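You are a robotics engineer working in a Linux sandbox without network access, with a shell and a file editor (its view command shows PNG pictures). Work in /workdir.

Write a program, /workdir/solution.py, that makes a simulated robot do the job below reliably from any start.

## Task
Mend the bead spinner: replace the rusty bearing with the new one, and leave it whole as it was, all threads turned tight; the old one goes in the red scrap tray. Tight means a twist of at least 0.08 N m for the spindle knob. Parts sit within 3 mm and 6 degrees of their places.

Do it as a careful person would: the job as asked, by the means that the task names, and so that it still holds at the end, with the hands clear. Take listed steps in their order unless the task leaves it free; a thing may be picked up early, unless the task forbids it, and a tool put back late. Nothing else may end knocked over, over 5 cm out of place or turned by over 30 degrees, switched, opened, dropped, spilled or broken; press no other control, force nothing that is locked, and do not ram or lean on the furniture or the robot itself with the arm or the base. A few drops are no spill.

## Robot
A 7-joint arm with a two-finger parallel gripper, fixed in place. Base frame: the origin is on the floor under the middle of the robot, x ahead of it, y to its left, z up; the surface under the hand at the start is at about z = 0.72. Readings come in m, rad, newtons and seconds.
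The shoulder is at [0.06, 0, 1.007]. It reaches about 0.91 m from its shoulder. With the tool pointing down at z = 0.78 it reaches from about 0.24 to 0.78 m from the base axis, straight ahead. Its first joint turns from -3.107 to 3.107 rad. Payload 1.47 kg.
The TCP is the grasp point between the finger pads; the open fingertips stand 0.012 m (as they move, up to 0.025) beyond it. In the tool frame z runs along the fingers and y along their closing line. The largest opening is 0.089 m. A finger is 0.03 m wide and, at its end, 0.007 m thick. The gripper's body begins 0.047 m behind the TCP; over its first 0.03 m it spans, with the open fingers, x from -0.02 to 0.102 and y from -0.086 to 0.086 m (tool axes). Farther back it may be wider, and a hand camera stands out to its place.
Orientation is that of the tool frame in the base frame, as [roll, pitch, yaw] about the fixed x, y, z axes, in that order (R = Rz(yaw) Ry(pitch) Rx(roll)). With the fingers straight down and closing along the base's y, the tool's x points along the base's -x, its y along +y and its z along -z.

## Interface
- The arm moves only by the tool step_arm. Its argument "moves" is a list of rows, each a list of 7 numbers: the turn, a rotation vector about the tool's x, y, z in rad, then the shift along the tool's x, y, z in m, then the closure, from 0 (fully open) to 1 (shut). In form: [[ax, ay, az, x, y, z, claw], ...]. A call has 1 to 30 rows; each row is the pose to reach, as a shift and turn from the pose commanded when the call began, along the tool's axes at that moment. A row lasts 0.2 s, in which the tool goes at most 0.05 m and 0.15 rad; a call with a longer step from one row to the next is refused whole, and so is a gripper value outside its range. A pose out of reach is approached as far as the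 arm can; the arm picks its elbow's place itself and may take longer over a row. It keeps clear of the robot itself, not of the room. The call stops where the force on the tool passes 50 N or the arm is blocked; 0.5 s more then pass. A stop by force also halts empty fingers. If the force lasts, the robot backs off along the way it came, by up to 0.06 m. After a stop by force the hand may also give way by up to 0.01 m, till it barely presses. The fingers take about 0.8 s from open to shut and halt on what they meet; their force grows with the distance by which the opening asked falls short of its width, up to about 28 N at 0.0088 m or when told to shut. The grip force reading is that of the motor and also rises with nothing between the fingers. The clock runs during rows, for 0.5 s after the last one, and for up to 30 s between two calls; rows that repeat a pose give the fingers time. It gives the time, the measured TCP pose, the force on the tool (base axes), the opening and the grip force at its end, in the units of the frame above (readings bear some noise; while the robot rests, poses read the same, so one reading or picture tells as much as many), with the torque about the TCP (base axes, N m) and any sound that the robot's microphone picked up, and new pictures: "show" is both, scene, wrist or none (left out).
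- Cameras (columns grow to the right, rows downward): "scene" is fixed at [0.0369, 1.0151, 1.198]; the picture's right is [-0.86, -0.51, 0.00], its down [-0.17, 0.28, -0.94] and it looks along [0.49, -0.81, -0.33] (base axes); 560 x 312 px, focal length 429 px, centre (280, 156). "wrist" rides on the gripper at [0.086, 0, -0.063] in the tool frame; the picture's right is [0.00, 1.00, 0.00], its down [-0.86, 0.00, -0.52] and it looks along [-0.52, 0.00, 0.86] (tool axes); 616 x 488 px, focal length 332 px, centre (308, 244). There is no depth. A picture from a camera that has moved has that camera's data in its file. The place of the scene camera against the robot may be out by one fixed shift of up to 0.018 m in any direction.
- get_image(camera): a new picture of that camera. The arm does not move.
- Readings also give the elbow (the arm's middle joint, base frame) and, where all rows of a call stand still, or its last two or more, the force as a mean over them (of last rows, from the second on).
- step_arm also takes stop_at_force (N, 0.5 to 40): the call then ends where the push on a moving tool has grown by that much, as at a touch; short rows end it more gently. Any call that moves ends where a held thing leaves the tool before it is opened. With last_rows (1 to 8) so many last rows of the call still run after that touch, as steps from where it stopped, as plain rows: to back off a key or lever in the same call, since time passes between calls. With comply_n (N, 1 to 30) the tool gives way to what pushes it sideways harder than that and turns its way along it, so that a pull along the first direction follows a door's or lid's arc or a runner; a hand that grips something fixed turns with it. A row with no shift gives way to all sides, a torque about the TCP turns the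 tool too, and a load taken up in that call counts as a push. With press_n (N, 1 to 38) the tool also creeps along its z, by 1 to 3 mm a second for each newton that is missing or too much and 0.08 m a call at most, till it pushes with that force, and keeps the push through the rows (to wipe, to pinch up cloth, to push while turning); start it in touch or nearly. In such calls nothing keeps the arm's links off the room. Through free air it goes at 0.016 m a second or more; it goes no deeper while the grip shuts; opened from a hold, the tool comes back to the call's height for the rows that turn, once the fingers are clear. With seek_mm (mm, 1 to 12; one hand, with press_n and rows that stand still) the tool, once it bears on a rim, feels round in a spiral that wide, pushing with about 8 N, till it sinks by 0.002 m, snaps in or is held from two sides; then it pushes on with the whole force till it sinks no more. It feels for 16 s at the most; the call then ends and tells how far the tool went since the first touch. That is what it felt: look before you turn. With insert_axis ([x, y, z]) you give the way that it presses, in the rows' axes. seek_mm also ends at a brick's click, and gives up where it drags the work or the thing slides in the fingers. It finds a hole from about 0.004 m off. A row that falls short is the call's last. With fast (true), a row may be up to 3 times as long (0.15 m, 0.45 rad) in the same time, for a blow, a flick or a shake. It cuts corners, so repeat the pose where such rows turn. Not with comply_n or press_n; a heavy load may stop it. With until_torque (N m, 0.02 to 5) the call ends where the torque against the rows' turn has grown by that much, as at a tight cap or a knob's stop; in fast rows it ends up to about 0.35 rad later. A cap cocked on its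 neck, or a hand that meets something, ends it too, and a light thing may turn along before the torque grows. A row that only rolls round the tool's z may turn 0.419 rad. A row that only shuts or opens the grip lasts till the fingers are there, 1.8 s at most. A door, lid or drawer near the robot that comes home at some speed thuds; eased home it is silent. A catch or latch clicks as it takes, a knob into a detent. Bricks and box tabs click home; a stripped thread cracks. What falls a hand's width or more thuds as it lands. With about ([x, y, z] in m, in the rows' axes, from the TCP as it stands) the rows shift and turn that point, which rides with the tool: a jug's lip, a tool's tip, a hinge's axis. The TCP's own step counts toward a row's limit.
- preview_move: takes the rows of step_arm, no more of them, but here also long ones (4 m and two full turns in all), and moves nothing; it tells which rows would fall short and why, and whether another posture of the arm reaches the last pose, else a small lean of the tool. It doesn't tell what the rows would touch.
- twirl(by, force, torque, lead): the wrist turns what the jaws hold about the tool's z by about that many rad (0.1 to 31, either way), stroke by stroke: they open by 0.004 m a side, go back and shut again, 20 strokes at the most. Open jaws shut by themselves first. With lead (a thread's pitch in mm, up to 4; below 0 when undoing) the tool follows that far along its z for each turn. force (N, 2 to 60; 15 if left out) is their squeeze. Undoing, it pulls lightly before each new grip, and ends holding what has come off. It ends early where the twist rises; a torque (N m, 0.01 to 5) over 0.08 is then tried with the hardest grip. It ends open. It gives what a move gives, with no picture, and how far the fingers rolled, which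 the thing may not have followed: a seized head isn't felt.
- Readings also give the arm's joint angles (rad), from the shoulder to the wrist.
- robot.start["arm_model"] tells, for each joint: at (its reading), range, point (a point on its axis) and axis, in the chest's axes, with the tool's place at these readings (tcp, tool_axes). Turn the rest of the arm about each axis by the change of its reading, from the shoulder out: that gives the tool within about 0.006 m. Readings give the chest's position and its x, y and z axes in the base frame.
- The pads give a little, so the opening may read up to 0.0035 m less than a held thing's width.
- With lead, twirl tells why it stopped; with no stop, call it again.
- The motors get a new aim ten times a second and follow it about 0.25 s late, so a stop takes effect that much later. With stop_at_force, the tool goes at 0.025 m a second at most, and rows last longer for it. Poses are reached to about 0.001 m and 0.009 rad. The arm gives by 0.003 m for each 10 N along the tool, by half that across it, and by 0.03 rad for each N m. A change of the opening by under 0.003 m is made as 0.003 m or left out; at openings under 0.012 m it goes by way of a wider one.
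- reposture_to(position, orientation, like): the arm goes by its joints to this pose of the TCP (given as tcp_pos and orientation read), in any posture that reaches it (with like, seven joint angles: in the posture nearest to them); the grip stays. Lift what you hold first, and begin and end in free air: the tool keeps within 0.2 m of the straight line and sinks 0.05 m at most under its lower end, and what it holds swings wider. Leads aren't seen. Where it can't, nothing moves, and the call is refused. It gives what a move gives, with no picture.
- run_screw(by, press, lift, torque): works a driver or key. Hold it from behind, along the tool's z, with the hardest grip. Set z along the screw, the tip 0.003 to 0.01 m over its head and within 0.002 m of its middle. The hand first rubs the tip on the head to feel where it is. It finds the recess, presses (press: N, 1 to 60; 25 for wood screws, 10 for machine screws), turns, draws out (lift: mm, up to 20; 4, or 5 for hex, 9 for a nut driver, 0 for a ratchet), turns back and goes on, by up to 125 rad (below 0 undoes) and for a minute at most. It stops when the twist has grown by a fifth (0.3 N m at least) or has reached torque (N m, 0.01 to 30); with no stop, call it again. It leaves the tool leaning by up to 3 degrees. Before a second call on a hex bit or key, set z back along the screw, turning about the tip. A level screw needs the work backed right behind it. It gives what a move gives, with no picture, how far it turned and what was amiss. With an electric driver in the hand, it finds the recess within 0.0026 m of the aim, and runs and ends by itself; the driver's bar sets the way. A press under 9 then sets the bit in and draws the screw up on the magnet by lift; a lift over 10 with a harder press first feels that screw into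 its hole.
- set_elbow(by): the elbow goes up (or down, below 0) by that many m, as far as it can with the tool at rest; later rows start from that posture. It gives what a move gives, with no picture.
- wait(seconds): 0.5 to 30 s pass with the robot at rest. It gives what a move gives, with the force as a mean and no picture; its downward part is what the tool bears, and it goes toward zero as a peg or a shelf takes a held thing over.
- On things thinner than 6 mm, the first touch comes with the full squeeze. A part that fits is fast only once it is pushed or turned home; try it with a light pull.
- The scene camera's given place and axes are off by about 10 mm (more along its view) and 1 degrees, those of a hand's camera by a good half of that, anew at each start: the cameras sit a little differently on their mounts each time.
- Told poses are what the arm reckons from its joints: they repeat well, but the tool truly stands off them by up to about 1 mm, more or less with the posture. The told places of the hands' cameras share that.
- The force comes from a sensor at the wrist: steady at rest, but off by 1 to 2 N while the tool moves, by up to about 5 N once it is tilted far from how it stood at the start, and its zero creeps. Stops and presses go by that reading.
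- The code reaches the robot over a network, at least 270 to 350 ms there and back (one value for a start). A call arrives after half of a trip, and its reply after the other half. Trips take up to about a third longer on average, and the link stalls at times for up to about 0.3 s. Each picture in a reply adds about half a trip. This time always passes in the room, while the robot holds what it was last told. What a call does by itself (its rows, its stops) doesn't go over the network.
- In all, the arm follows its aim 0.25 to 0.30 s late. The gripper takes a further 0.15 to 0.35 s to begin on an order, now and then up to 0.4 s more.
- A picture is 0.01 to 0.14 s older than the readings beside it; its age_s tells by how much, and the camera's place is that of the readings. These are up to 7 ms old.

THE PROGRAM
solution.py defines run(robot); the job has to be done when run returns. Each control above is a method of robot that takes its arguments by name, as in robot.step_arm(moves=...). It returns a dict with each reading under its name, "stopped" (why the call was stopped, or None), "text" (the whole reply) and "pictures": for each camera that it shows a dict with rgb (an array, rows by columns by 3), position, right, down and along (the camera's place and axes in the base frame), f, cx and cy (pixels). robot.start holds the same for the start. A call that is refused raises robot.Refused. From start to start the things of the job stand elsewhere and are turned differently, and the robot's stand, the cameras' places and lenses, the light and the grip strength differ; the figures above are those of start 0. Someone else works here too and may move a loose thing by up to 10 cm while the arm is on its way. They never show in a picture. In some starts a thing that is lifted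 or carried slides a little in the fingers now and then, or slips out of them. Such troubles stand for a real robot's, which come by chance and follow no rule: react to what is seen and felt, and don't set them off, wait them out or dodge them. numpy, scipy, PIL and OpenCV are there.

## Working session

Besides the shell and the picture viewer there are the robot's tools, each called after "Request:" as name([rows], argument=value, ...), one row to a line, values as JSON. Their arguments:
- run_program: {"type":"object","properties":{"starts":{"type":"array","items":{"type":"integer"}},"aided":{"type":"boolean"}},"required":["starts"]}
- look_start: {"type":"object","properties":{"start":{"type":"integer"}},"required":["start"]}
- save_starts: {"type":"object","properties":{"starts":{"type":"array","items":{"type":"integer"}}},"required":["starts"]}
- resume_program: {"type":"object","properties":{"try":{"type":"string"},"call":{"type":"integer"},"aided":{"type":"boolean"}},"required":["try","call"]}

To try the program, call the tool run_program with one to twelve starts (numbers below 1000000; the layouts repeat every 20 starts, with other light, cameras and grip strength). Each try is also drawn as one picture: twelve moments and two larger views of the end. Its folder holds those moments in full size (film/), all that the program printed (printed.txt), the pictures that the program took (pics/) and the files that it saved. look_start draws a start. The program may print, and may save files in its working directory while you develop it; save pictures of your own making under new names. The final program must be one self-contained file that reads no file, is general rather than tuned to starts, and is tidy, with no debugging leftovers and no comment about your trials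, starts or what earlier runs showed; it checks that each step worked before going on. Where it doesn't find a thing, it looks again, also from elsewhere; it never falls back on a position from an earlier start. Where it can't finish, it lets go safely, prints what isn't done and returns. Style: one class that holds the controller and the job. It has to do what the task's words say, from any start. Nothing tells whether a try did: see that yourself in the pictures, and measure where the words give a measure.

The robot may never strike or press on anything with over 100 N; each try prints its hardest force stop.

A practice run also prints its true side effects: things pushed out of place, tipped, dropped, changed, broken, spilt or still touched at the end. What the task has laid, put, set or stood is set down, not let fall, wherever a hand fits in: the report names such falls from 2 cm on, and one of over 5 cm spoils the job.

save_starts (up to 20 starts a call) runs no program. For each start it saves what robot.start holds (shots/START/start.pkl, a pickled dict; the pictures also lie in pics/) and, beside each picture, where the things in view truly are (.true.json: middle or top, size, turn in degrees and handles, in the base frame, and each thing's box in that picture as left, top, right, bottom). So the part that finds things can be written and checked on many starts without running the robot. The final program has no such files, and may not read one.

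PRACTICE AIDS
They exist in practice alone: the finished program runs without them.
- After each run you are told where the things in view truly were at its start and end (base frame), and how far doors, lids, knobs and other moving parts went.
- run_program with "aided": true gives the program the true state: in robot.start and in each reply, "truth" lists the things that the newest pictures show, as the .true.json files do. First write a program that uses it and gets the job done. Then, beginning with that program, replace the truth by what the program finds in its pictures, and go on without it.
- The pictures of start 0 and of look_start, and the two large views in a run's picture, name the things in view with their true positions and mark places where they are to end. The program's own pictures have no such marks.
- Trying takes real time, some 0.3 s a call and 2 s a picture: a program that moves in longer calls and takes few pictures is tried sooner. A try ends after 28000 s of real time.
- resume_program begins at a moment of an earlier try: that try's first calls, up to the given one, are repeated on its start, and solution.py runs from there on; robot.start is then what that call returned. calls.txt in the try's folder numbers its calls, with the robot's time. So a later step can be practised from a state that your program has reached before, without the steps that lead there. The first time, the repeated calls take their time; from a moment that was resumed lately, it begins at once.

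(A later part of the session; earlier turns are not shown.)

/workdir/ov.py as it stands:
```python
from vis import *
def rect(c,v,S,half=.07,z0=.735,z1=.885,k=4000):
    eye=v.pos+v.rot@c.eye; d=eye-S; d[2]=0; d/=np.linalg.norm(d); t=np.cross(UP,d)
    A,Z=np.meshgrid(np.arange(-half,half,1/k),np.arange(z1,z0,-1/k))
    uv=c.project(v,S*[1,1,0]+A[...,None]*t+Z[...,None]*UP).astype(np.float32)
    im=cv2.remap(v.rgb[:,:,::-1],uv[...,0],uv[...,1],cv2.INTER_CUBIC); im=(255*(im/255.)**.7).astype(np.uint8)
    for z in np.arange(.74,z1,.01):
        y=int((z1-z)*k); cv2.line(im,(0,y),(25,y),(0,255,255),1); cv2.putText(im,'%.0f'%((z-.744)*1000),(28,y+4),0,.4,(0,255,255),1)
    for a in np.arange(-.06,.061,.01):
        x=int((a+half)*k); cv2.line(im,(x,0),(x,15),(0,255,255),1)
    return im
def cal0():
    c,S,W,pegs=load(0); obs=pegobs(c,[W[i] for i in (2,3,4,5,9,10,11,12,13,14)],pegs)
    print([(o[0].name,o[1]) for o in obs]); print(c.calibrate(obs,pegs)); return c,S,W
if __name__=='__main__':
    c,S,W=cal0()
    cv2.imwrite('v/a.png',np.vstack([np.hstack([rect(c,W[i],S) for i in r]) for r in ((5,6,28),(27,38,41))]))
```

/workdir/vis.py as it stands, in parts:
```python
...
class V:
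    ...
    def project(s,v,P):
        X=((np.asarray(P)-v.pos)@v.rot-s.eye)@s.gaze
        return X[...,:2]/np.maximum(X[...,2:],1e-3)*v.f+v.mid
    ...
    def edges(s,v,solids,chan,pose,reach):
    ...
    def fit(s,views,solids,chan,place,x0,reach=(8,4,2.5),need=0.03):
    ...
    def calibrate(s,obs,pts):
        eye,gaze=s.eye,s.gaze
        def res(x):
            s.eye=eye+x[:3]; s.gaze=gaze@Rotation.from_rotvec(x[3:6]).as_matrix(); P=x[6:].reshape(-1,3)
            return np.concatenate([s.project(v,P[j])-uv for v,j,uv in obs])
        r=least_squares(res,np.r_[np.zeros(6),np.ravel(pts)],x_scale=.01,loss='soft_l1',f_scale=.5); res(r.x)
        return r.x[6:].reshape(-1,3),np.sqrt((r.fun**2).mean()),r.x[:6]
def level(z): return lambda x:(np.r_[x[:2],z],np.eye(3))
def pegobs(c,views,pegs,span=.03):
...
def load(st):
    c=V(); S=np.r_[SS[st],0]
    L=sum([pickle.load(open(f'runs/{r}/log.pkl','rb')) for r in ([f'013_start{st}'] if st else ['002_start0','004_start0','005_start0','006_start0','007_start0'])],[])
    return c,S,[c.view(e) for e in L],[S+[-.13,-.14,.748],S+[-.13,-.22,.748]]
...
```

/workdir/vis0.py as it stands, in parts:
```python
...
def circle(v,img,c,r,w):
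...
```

View /workdir/v/a.png

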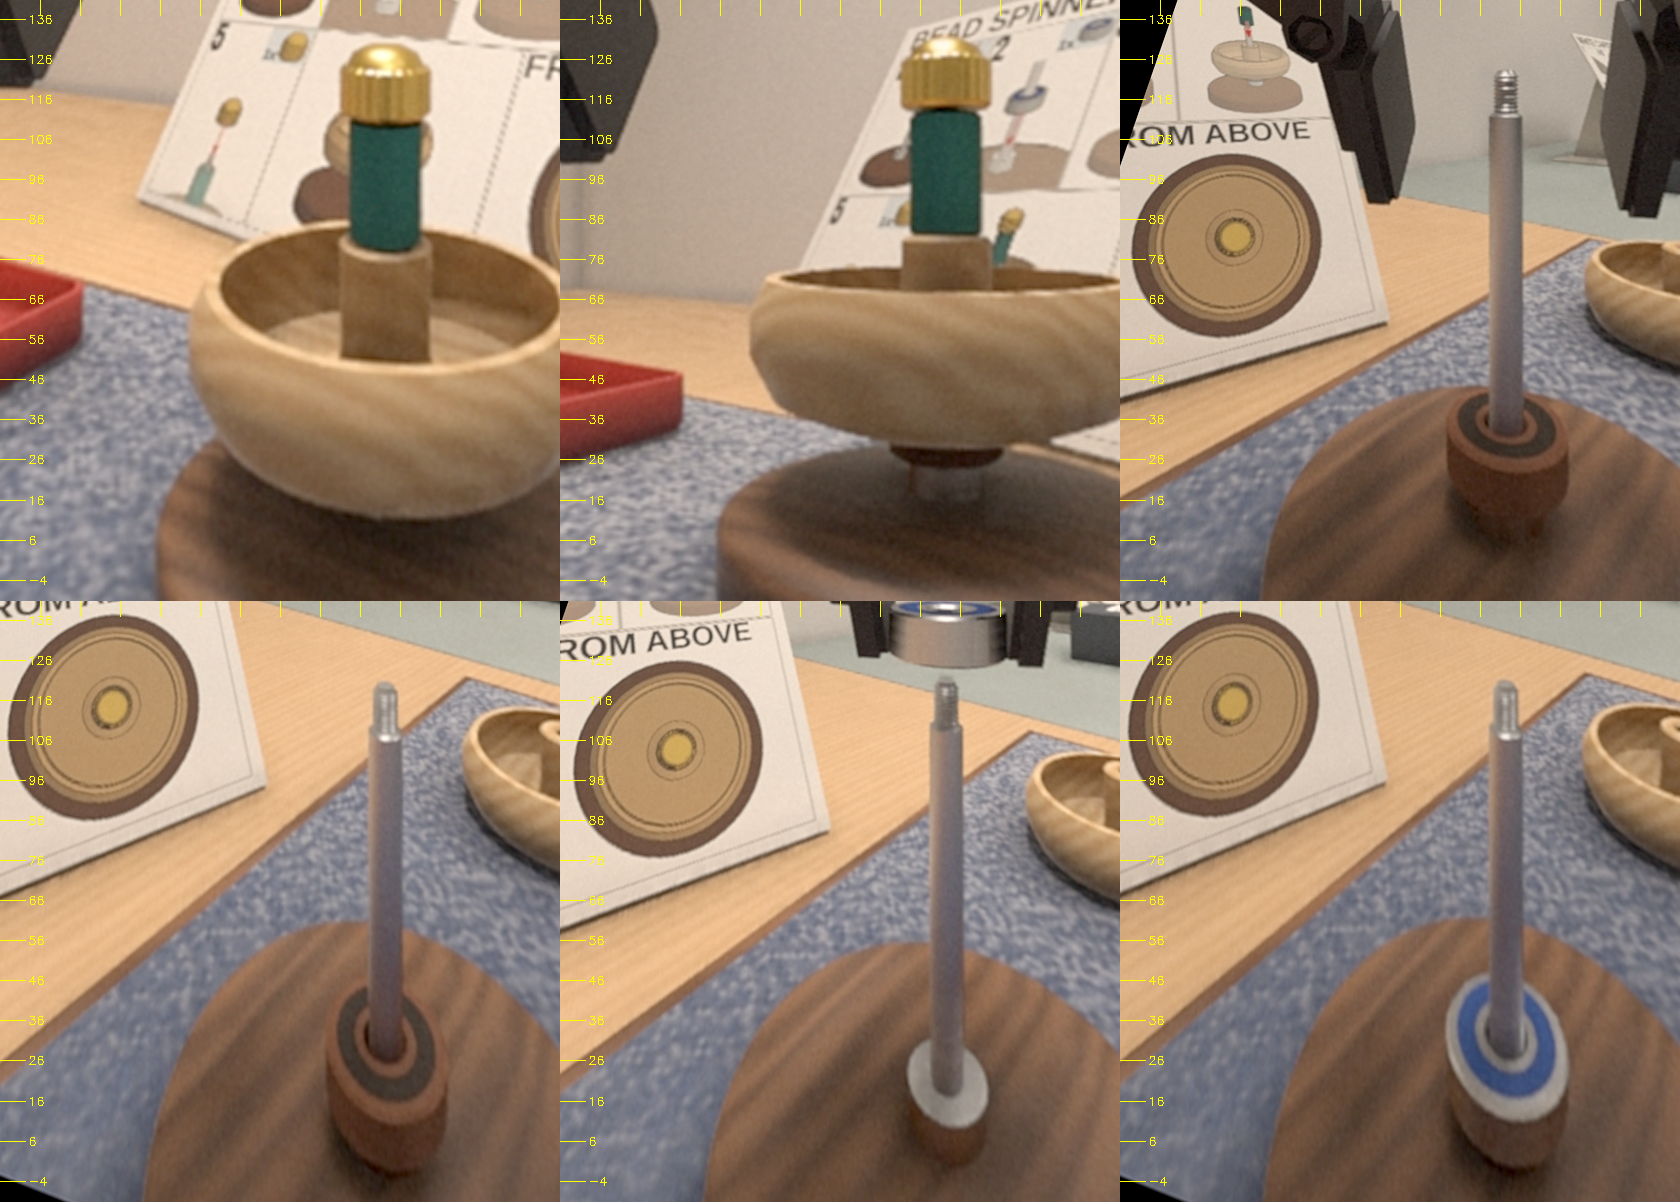

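```bash
cd /workdir && python3 - <<'E'
s=open('ov.py').read()
s=s.replace("print([(o[0].name,o[1]) for o in obs]); print(c.calibrate(obs,pegs)); return c,S,W","fixcal(c,obs,pegs); return c,S,W")
s=s.replace("def cal0","""def fixcal(c,obs,pegs):
    eye,gaze=c.eye,c.gaze
    def res(x):
        c.eye=eye+x[:3]; c.gaze=gaze@Rotation.from_rotvec(x[3:6]).as_matrix()
        return np.concatenate([c.project(v,pegs[j])-uv for v,j,uv in obs])
    r=least_squares(res,np.zeros(6),x_scale=.01); res(r.x); print('cal',r.x,np.sqrt((r.fun**2).mean()))
def cal0""")
s=s.replace("((5,6,28),(27,38,41))","((5,6,28),)")
open('ov.py','w').write(s)
E
python3 ov.py; cat > t3.py <<'E'
from ov import *
c,S,W=cal0()
D=[(c,S,[W[i] for i in (2,3,4,12)])]
for st in (1,6,12,18):
    k,S1,W1,pegs=load(st); fixcal(k,pegobs(k,W1,pegs),pegs); D.append((k,S1,[W1[i] for i in (0,7,8,9)]))
FOOT=[(.056,0),(.056,.011),(.053,.014)]
BOWL=[(.025,.041),(.040,.047),(.047,.055),(.0485,.062),(.045,.070)]
ims=[]
for k,S1,Ws in D:
    row=[]
    for v in Ws:
        x,sup,b=k.fit([v],[FOOT,BOWL],'warm',level(.744),S1[:2],reach=(5,3),need=.02)
        print(v.name,((x-S1[:2])*1000).round(1),round(sup,2),round(b,2),end=' | ')
        E=k.last[0][0]; im=v.rgb[:,:,::-1].copy(); uv=k.project(v,S1+[0,0,.78]); h=150; u0=(uv-h).astype(int)
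        im=cv2.copyMakeBorder(im,200,200,200,200,0)[u0[1]+200:u0[1]+200+2*h,u0[0]+200:u0[0]+200+2*h]; im=cv2.resize(im,None,fx=1.5,fy=1.5)
        for a,p in zip(E.at,k.project(v,S1+[0,0,.744]+E.P)):
            cv2.circle(im,tuple(((a-u0+.5)*1.5).astype(int).tolist()),1,(0,255,0),-1); cv2.circle(im,tuple(((p-u0+.5)*1.5).astype(int).tolist()),1,(0,0,255),-1)
        row.append(im)
    print(); ims.append(np.hstack(row))
cv2.imwrite('v/b.png',np.vstack(ims[:3]))
E
python3 t3.py
```

```text
cal [ 0.0032 -0.0014 -0.0008  0.01    0.0195  0.01  ] 0.06526777486230592
cal [ 0.0032 -0.0014 -0.0008  0.01    0.0195  0.01  ] 0.06526777486230592
cal [ 0.0005  0.0029 -0.0091  0.0069 -0.      0.0053] 0.4180824320637025
cal [-0.0062  0.0052  0.0064 -0.0015 -0.0056  0.0045] 0.8666766851655489
cal [ 0.0036  0.0009 -0.0055  0.0011  0.0009 -0.0024] 0.8251372568221945
cal [-0.0032 -0.0025  0.0104  0.0051 -0.0021  0.0136] 0.6216190442824268
over [1.5 0.1] 0.99 0.53 | top [0.5 0.2] 0.99 1.34 | obl [ 1.2 -0.2] 0.81 0.67 | spindle knob [1.3 0.2] 0.75 1.07 | 
over [ 0.8 -0.3] 1.0 0.26 | s98 [-0.6 -0.7] 1.0 0.62 | s915 [-0.1 -1.6] 0.88 1.0 | stop [-0.1 -0.1] 1.0 0.8 | 
over [1.3 0.1] 1.0 0.49 | s98 [-1.   0.1] 1.0 0.37 | s915 [-1.6  0.3] 0.88 0.27 | stop [-1.9  1.7] 1.0 0.83 | 
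over [1.1 0.3] 1.0 0.55 | s98 [-0.6 -1.1] 1.0 0.76 | s915 [-0.9 -1.3] 0.87 0.88 | stop [-0.6  0.2] 1.0 1.1 | 
over [0.8 0.1] 1.0 0.48 | s98 [-0.  -1.2] 1.0 0.71 | s915 [-0.5 -1.2] 0.87 0.95 | stop [-0.6  0.1] 1.0 1.22 | 
```

View /workdir/v/a.png

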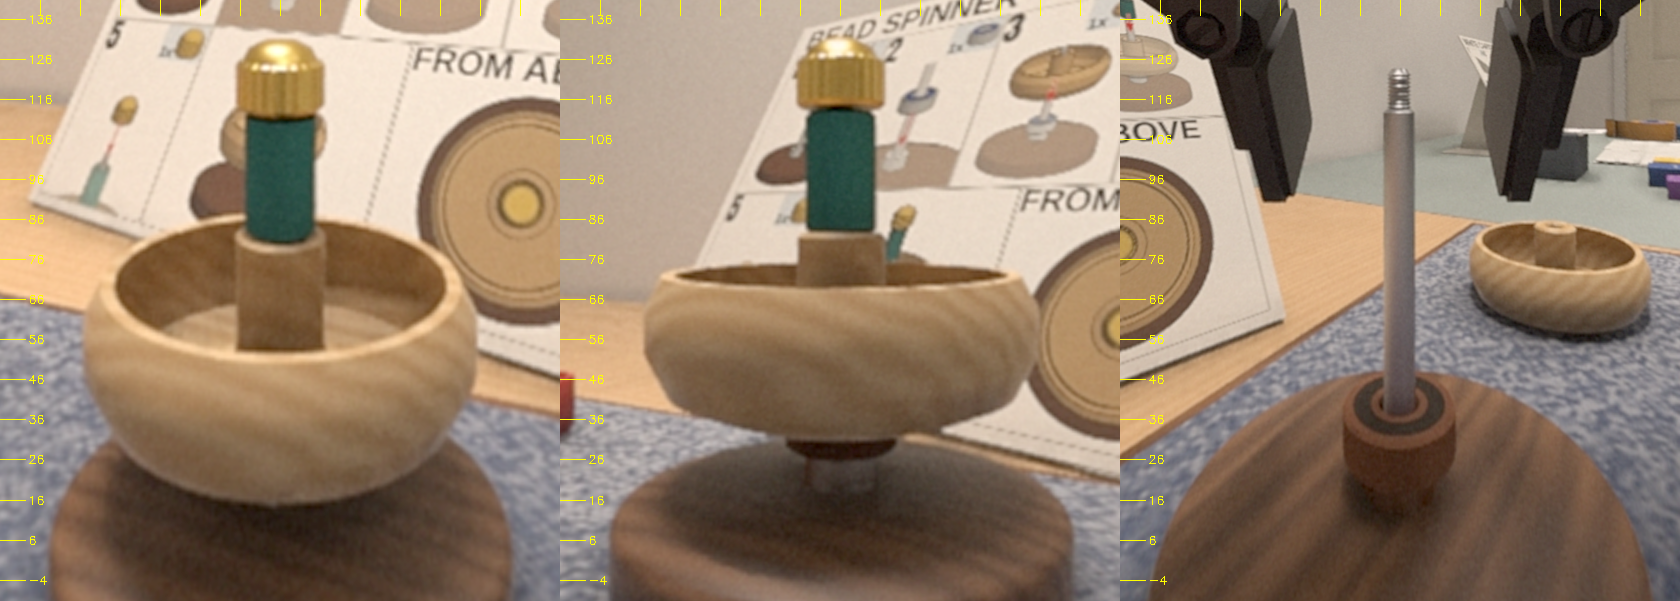

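View /workdir/v/b.png

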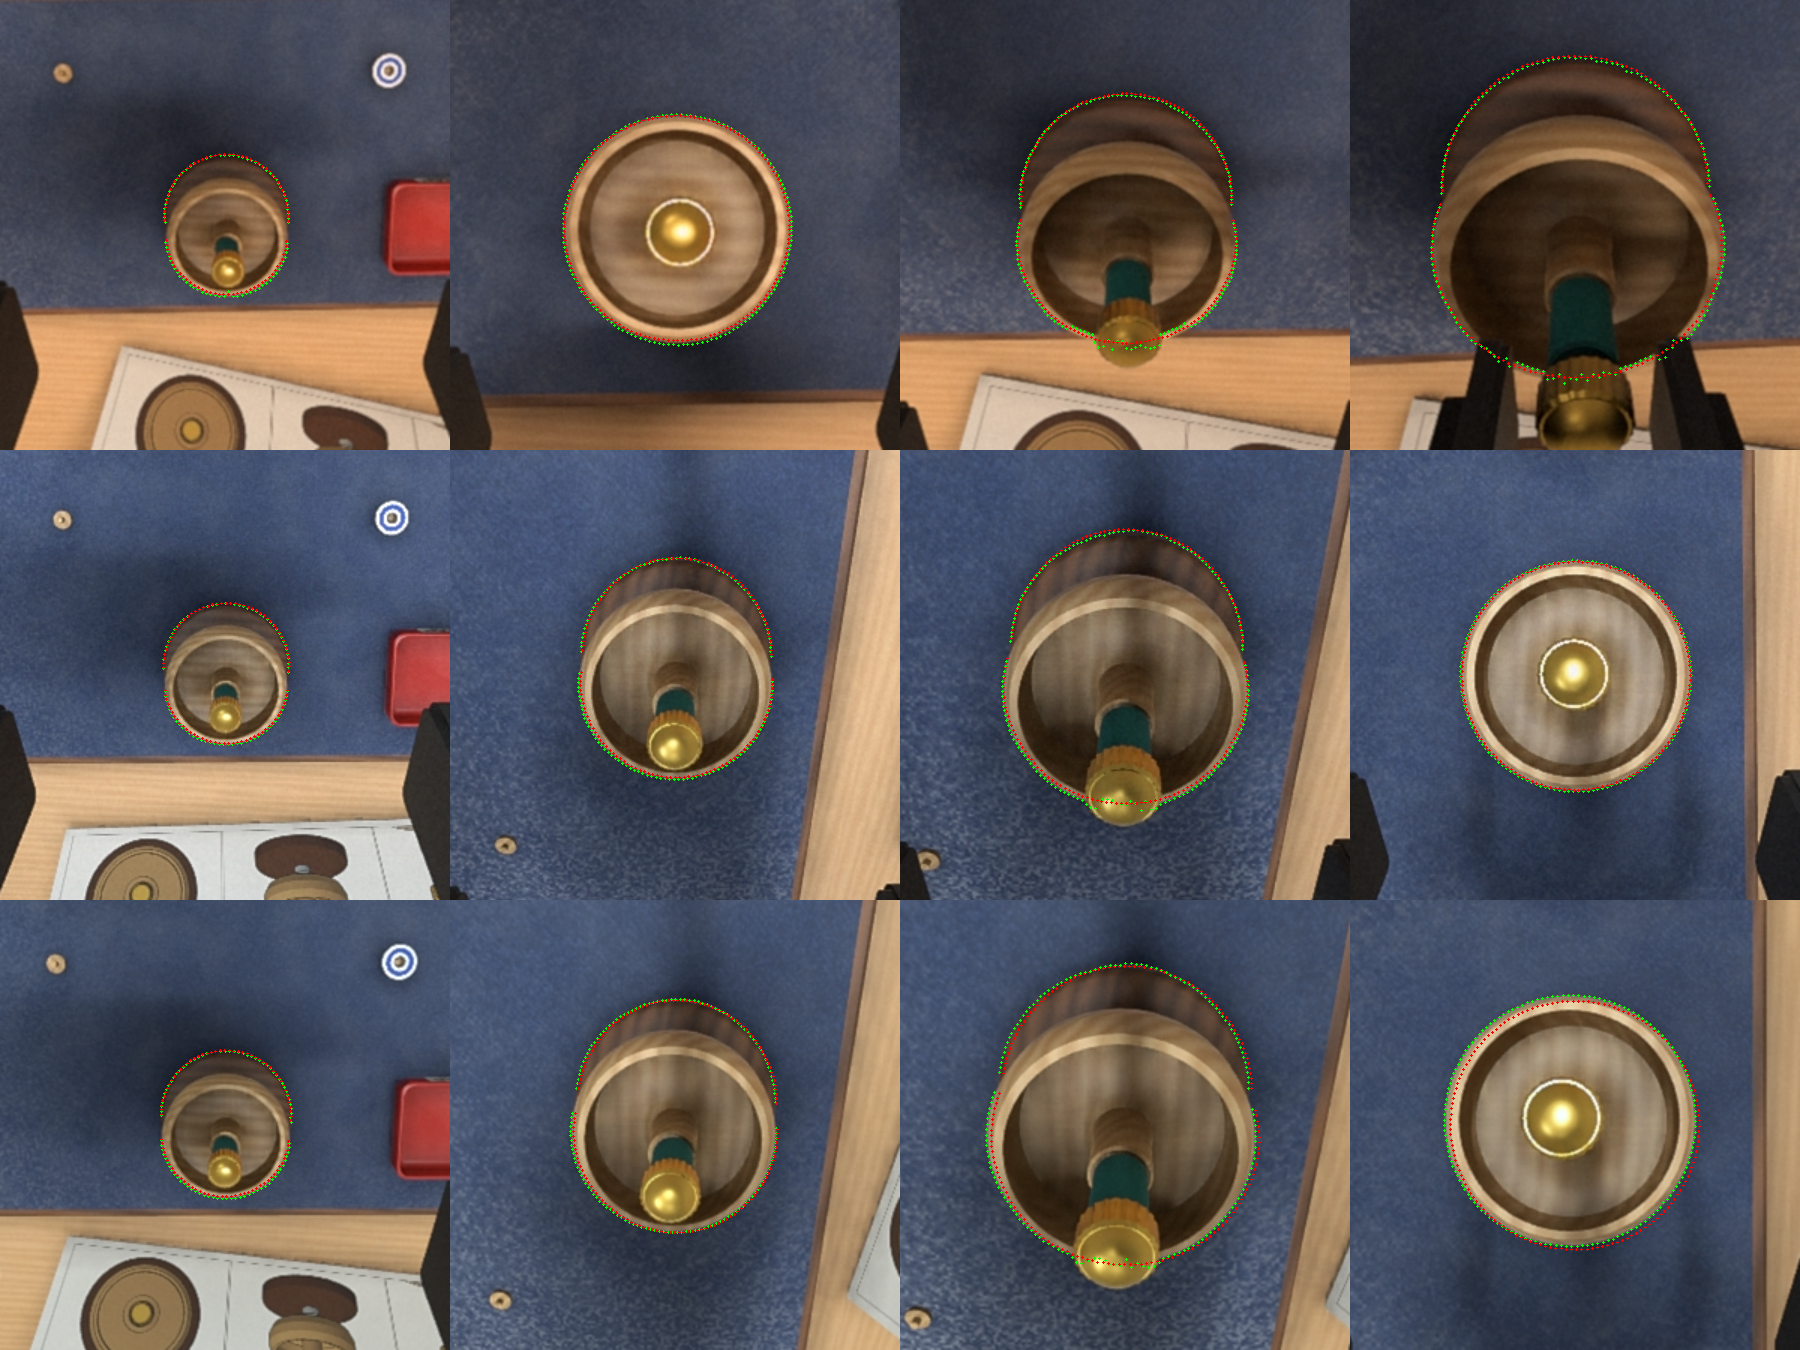

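```bash
cd /workdir && cat > t4.py <<'E'
from ov import *
c,S,W=cal0()
L=sum([pickle.load(open(f'runs/{r}/log.pkl','rb')) for r in ['002_start0','004_start0','005_start0','006_start0','007_start0']],[])
for i in (16,21,25,33,34,42,14,19,24,26,31):
    print(i,L[i]['name'],[(o['name'],o['centre'],o.get('size')) for o in (L[i]['truth'] or []) if 'board' not in o['name'] and 'leaf' not in o['name']])
def shape(x): return [[(x[0],0),(x[0],x[1]),(x[2],x[3])],[(x[4],.041),(x[5],x[6]),(x[7],x[8]),(x[9],x[10]),(x[11],.070)]]
x0=np.array([.056,.011,.053,.014,.025,.040,.047,.047,.055,.0485,.062,.045]); x=x0.copy()
D=[(c,S,W[i],(0,1)) for i in (2,3,4,5,6,17,22,45,47)]+[(c,S,W[i],(0,)) for i in (26,27,28,31,38,41)]
for st in (1,12,18):
    k,S1,W1,pegs=load(st); fixcal(k,pegobs(k,W1,pegs),pegs); D+=[(k,S1,W1[i],(0,1)) for i in (7,8,9)]
off=np.zeros((len(D),2))
for it in range(4):
    E=[]
    for (k,S1,v,ids),o in zip(D,off):
        sol=[shape(x)[j] for j in ids]; e=k.edges(v,sol,'warm',(S1+[*o,.744],np.eye(3)),(5,3,2.5,2.5)[it]); E.append(e)
    a=np.linspace(0,2*np.pi,120,endpoint=False)
    def res(y):
        out=[]
        for (k,S1,v,ids),e,o in zip(D,E,y[12:].reshape(-1,2)):
            r=np.zeros(len(e.P))
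            for j in ids:
                m=((e.P[:,2]>.035)==j)
                uv=k.project(v,S1+[*o,.744]+np.concatenate([np.c_[q*np.cos(a),q*np.sin(a),z+0*a] for q,z in shape(y)[j]]))
                r[m]=(e.n[m]@uv.T).max(1)-(e.n[m]*e.at[m]).sum(1)
            out.append(r*np.clip(e.strength/.05,0,1))
        return np.concatenate(out+[(y[:12]-x0)*200,y[12:]*4000])
    r=least_squares(res,np.r_[x,off.ravel()],loss='cauchy',f_scale=.5,x_scale=.001,max_nfev=15); x=r.x[:12]; off=r.x[12:].reshape(-1,2)
    print((x*1000).round(1),np.median(abs(r.fun)))
print([(d[2].name,*(o*1000).round(1).tolist()) for d,o in zip(D,off)])
E
python3 t4.py
```

```text
cal [ 0.0032 -0.0014 -0.0008  0.01    0.0195  0.01  ] 0.06526777486230592Traceback (most recent call last):
  File "/workdir/t4.py", line 5, in <module>
    print(i,L[i]['name'],[(o['name'],o['centre'],o.get('size')) for o in (L[i]['truth'] or []) if 'board' not in o['name'] and 'leaf' not in o['name']])
                                     ~^^^^^^^^^^
KeyError: 'centre'
```

```bash
cd /workdir && sed -i "s/o\['centre'\],o.get/o.get('centre'),o.get/" t4.py && python3 t4.py
```

```text
cal [ 0.0032 -0.0014 -0.0008  0.01    0.0195  0.01  ] 0.06526777486230592
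16 spindle knob [('new bearing', [0.355, 0.404, 0.753], [0.028, 0.028, 0.011]), ('spinner bowl', [0.485, 0.264, 0.806], [0.096, 0.096, 0.042]), ('twirl grip', [0.485, 0.264, 0.842], [0.018, 0.018, 0.03]), ('spindle knob', [0.355, 0.124, 0.756], [0.022, 0.022, 0.017]), ('red scrap tray', None, [0.1, 0.076]), ('spinner foot', [0.485, 0.264, 0.806], [0.112, 0.112, 0.124]), ('red scrap tray', [0.495, 0.464, 0.756], [0.11, 0.085, 0.024])]
21 twirl grip [('new bearing', [0.355, 0.404, 0.753], [0.028, 0.028, 0.011]), ('spinner bowl', [0.485, 0.264, 0.806], [0.096, 0.096, 0.042]), ('twirl grip', [0.355, 0.045, 0.763], [0.018, 0.018, 0.03]), ('spindle knob', [0.355, 0.124, 0.756], [0.022, 0.022, 0.017]), ('red scrap tray', None, [0.1, 0.076]), ('spinner foot', [0.485, 0.264, 0.806], [0.112, 0.112, 0.124]), ('bracelet box', [0.375, -0.347, 0.733], [0.042, 0.12, 0.026]), ('red scrap tray', [0.495, 0.464, 0.756], [0.11, 0.085, 0.024])]
25 spinner bowl [('new bearing', [0.355, 0.404, 0.753], [0.028, 0.028, 0.011]), ('spinner bowl', [0.484, 0.094, 0.765], [0.096, 0.096, 0.042]), ('twirl grip', [0.355, 0.045, 0.763], [0.018, 0.018, 0.03]), ('spindle knob', [0.355, 0.124, 0.756], [0.022, 0.022, 0.017]), ('rusty bearing', [0.485, 0.264, 0.779], [0.028, 0.028, 0.011]), ('red scrap tray', None, [0.1, 0.076]), ('spinner foot', [0.485, 0.264, 0.806], [0.112, 0.112, 0.124]), ('red scrap tray', [0.495, 0.464, 0.756], [0.11, 0.085, 0.024])]
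33 rusty bearing [('new bearing', [0.355, 0.404, 0.753], [0.028, 0.028, 0.011]), ('spinner bowl', [0.484, 0.094, 0.765], [0.096, 0.096, 0.042]), ('twirl grip', [0.355, 0.045, 0.763], [0.018, 0.018, 0.03]), ('spindle knob', [0.355, 0.124, 0.756], [0.022, 0.022, 0.017]), ('rusty bearing', [0.496, 0.465, 0.753], [0.028, 0.028, 0.011]), ('red scrap tray', None, [0.1, 0.076]), ('red scrap tray', [0.495, 0.464, 0.756], [0.11, 0.085, 0.024]), ('spinner foot', [0.485, 0.264, 0.806], [0.112, 0.112, 0.124])]
34 over new [('new bearing', [0.355, 0.404, 0.753], [0.028, 0.028, 0.011]), ('spinner bowl', [0.484, 0.094, 0.765], [0.096, 0.096, 0.042]), ('twirl grip', [0.355, 0.045, 0.763], [0.018, 0.018, 0.03]), ('spindle knob', [0.355, 0.124, 0.756], [0.022, 0.022, 0.017]), ('rusty bearing', [0.496, 0.465, 0.753], [0.028, 0.028, 0.011]), ('red scrap tray', None, [0.1, 0.076]), ('red scrap tray', [0.495, 0.464, 0.756], [0.11, 0.085, 0.024]), ('spinner foot', [0.485, 0.264, 0.806], [0.112, 0.112, 0.124])]
42 over bowl [('new bearing', [0.485, 0.264, 0.779], [0.028, 0.028, 0.011]), ('spinner bowl', [0.484, 0.093, 0.765], [0.096, 0.096, 0.042]), ('twirl grip', [0.355, 0.045, 0.763], [0.018, 0.018, 0.03]), ('spindle knob', [0.355, 0.124, 0.756], [0.022, 0.022, 0.017]), ('rusty bearing', [0.496, 0.465, 0.753], [0.028, 0.028, 0.011]), ('red scrap tray', None, [0.1, 0.076]), ('spinner foot', [0.485, 0.264, 0.806], [0.112, 0.112, 0.124]), ('red scrap tray', [0.495, 0.464, 0.756], [0.11, 0.085, 0.024])]
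14 spindle knob [('new bearing', [0.355, 0.404, 0.753], [0.028, 0.028, 0.011]), ('spinner bowl', [0.485, 0.264, 0.806], [0.096, 0.096, 0.042]), ('twirl grip', [0.485, 0.264, 0.842], [0.018, 0.018, 0.03]), ('spindle knob', [0.485, 0.264, 0.898], [0.022, 0.022, 0.017]), ('red scrap tray', None, [0.1, 0.076]), ('spinner foot', [0.485, 0.264, 0.806], [0.112, 0.112, 0.124]), ('red scrap tray', [0.495, 0.464, 0.756], [0.11, 0.085, 0.024])]
19 twirl grip [('new bearing', [0.355, 0.404, 0.753], [0.028, 0.028, 0.011]), ('spinner bowl', [0.485, 0.264, 0.806], [0.096, 0.096, 0.042]), ('twirl grip', [0.485, 0.264, 0.899], [0.018, 0.018, 0.03]), ('spindle knob', [0.355, 0.124, 0.756], [0.022, 0.022, 0.017]), ('red scrap tray', None, [0.1, 0.076]), ('spinner foot', [0.485, 0.264, 0.806], [0.112, 0.112, 0.124]), ('red scrap tray', [0.495, 0.464, 0.756], [0.11, 0.085, 0.024])]
24 spinner bowl [('new bearing', [0.355, 0.404, 0.753], [0.028, 0.028, 0.011]), ('spinner bowl', [0.484, 0.264, 0.908], [0.096, 0.096, 0.042]), ('twirl grip', [0.355, 0.045, 0.763], [0.018, 0.018, 0.03]), ('spindle knob', [0.355, 0.124, 0.756], [0.022, 0.022, 0.017]), ('rusty bearing', [0.485, 0.264, 0.779], [0.028, 0.028, 0.011]), ('red scrap tray', None, [0.1, 0.076]), ('spinner foot', [0.485, 0.264, 0.806], [0.112, 0.112, 0.124]), ('red scrap tray', [0.495, 0.464, 0.756], [0.11, 0.085, 0.024])]
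26 rusty bearing [('new bearing', [0.355, 0.404, 0.753], [0.028, 0.028, 0.011]), ('spinner bowl', [0.484, 0.094, 0.765], [0.096, 0.096, 0.042]), ('twirl grip', [0.355, 0.045, 0.763], [0.018, 0.018, 0.03]), ('spindle knob', [0.355, 0.124, 0.756], [0.022, 0.022, 0.017]), ('rusty bearing', [0.485, 0.264, 0.779], [0.028, 0.028, 0.011]), ('red scrap tray', None, [0.1, 0.076]), ('spinner foot', [0.485, 0.264, 0.806], [0.112, 0.112, 0.124]), ('red scrap tray', [0.495, 0.464, 0.756], [0.11, 0.085, 0.024])]
31 rusty bearing [('new bearing', [0.355, 0.404, 0.753], [0.028, 0.028, 0.011]), ('spinner bowl', [0.484, 0.094, 0.765], [0.096, 0.096, 0.042]), ('twirl grip', [0.355, 0.045, 0.763], [0.018, 0.018, 0.03]), ('spindle knob', [0.355, 0.124, 0.756], [0.022, 0.022, 0.017]), ('rusty bearing', [0.484, 0.264, 0.885], [0.028, 0.028, 0.011]), ('red scrap tray', None, [0.1, 0.076]), ('spinner foot', [0.485, 0.264, 0.806], [0.112, 0.112, 0.124]), ('red scrap tray', [0.495, 0.464, 0.756], [0.11, 0.085, 0.024])]
cal [ 0.0005  0.0029 -0.0091  0.0069 -0.      0.0053] 0.4180824320637025
cal [ 0.0036  0.0009 -0.0055  0.0011  0.0009 -0.0024] 0.8251372568221945
cal [-0.0032 -0.0025  0.0104  0.0051 -0.0021  0.0136] 0.6216190442824268
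[56.  13.6 54.1 15.8 25.4 40.9 45.  47.7 53.9 48.8 63.4 45.7] 0.25275221626337085
[56.2 12.8 54.9 15.  25.  40.9 43.7 47.8 53.8 48.9 63.1 45.6] 0.2263838260833495
[56.2 12.7 55.  14.9 25.  40.  43.4 47.6 53.  48.9 63.  45.6] 0.21711020392842784
[56.2 12.7 54.9 14.9 25.  40.8 43.6 47.7 53.6 48.9 63.  45.6] 0.21645971550714194
[('over', 1.2, 0.1), ('top', 0.3, 0.2), ('obl', 0.9, -0.2), ('side', 1.4, 0.4), ('side2', 1.3, 0.4), ('over grip', 0.9, 0.1), ('over bowl', 1.1, -0.0), ('spinner bowl', 0.7, -0.3), ('twirl grip', 1.3, -0.6), ('rusty bearing', 0.8, -0.2), ('tilt over', -0.0, 0.3), ('tilt mid', 0.1, 0.0), ('rusty bearing', 0.2, -0.2), ('new bearing', 0.0, -0.3), ('new bearing', 0.1, -0.2), ('s98', -0.6, -0.5), ('s915', -0.1, -1.3), ('stop', -0.1, -0.1), ('s98', -0.6, -0.8), ('s915', -0.9, -1.0), ('stop', -0.6, 0.2), ('s98', -0.0, -0.9), ('s915', -0.5, -0.9), ('stop', -0.6, 0.1)]
```

```bash
cd /workdir && python3 - <<'E'
s=open('t4.py').read()
s=s.replace("for i in (16,21,25,33,34,42,14,19,24,26,31):","for i in ():")
s=s.replace("[[(x[0],0),(x[0],x[1]),(x[2],x[3])],[(x[4],.041),(x[5],x[6]),(x[7],x[8]),(x[9],x[10]),(x[11],.070)]]","[[(x[12],0),(x[0],x[13]),(x[0],x[1]),(x[2],x[3])],[(x[4],.041),(x[5],x[6]),(x[7],x[8]),(x[9],x[10]),(x[11],x[14])]]")
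s=s.replace(".062,.045])",".062,.045,.054,.002,.070])").replace("y[12:]","y[15:]").replace("y[:12]","y[:15]").replace("r.x[:12]","r.x[:15]").replace("r.x[12:]","r.x[15:]")
s=s.replace("""        return np.concatenate(out+[(y[:15]-x0)*200,y[15:]*4000])""","""        r=np.concatenate(out); r=np.sign(r)*np.sqrt(np.log1p((r/.5)**2))*.5
        return np.concatenate([r,(y[:15]-x0)*200,y[15:]*8000])""").replace("loss='cauchy',f_scale=.5,","")
open('t4.py','w').write(s)
E
python3 t4.py
```

```text
cal [ 0.0032 -0.0014 -0.0008  0.01    0.0195  0.01  ] 0.06526777486230592
cal [ 0.0005  0.0029 -0.0091  0.0069 -0.      0.0053] 0.4180824320637025
cal [ 0.0036  0.0009 -0.0055  0.0011  0.0009 -0.0024] 0.8251372568221945
cal [-0.0032 -0.0025  0.0104  0.0051 -0.0021  0.0136] 0.6216190442824268
[55.8 13.8 54.7 15.2 25.  39.4 43.7 46.6 53.  48.5 64.8 45.1 55.1  6.6 71.7] 0.2448767364626617
[55.9 13.8 54.7 15.2 25.  40.4 43.9 46.8 53.2 48.5 64.9 45.1 55.1  6.9 71.8] 0.23516111871745876
[55.9 13.8 54.7 15.2 25.  40.5 44.  46.8 52.8 48.5 64.9 45.1 55.1  6.9 71.8] 0.2301790732336413
[55.9 13.8 54.7 15.2 25.  40.6 44.  46.8 52.8 48.5 64.9 45.1 55.1  6.9 71.8] 0.23000227390472588
[('over', 0.0, 0.0), ('top', 0.1, 0.1), ('obl', -0.0, -0.1), ('side', 0.1, -0.0), ('side2', 0.1, -0.1), ('over grip', 0.0, 0.2), ('over bowl', 0.1, 0.1), ('spinner bowl', -0.1, -0.0), ('twirl grip', 0.2, -0.2), ('rusty bearing', 0.1, -0.0), ('tilt over', 0.0, 0.1), ('tilt mid', -0.0, 0.1), ('rusty bearing', 0.0, 0.0), ('new bearing', -0.1, -0.0), ('new bearing', 0.0, -0.0), ('s98', -0.3, 0.1), ('s915', -0.0, -0.2), ('stop', -0.1, -0.1), ('s98', -0.2, 0.0), ('s915', -0.5, -0.0), ('stop', -0.4, 0.1), ('s98', -0.0, -0.1), ('s915', -0.3, -0.0), ('stop', -0.4, 0.1)]
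```

```bash
cd /workdir
python3 - <<'E'
import pickle,cv2,numpy as np
L=sum([pickle.load(open(f'runs/{r}/log.pkl','rb')) for r in ['002_start0','004_start0','005_start0','006_start0','007_start0']],[])
ims=[cv2.putText(np.ascontiguousarray((255*(L[i]['pic']['rgb'][:,:,::-1]/255.)**.75).astype(np.uint8)),f"{i} {L[i]['name']}",(5,20),0,.6,(0,255,255),2) for i in (14,15,19,20,24,31,32,38,39)]
cv2.imwrite('v/a.png',np.vstack([np.hstack(ims[r:r+3]) for r in (0,3,6)]))
E
```

```text
(no output)
```

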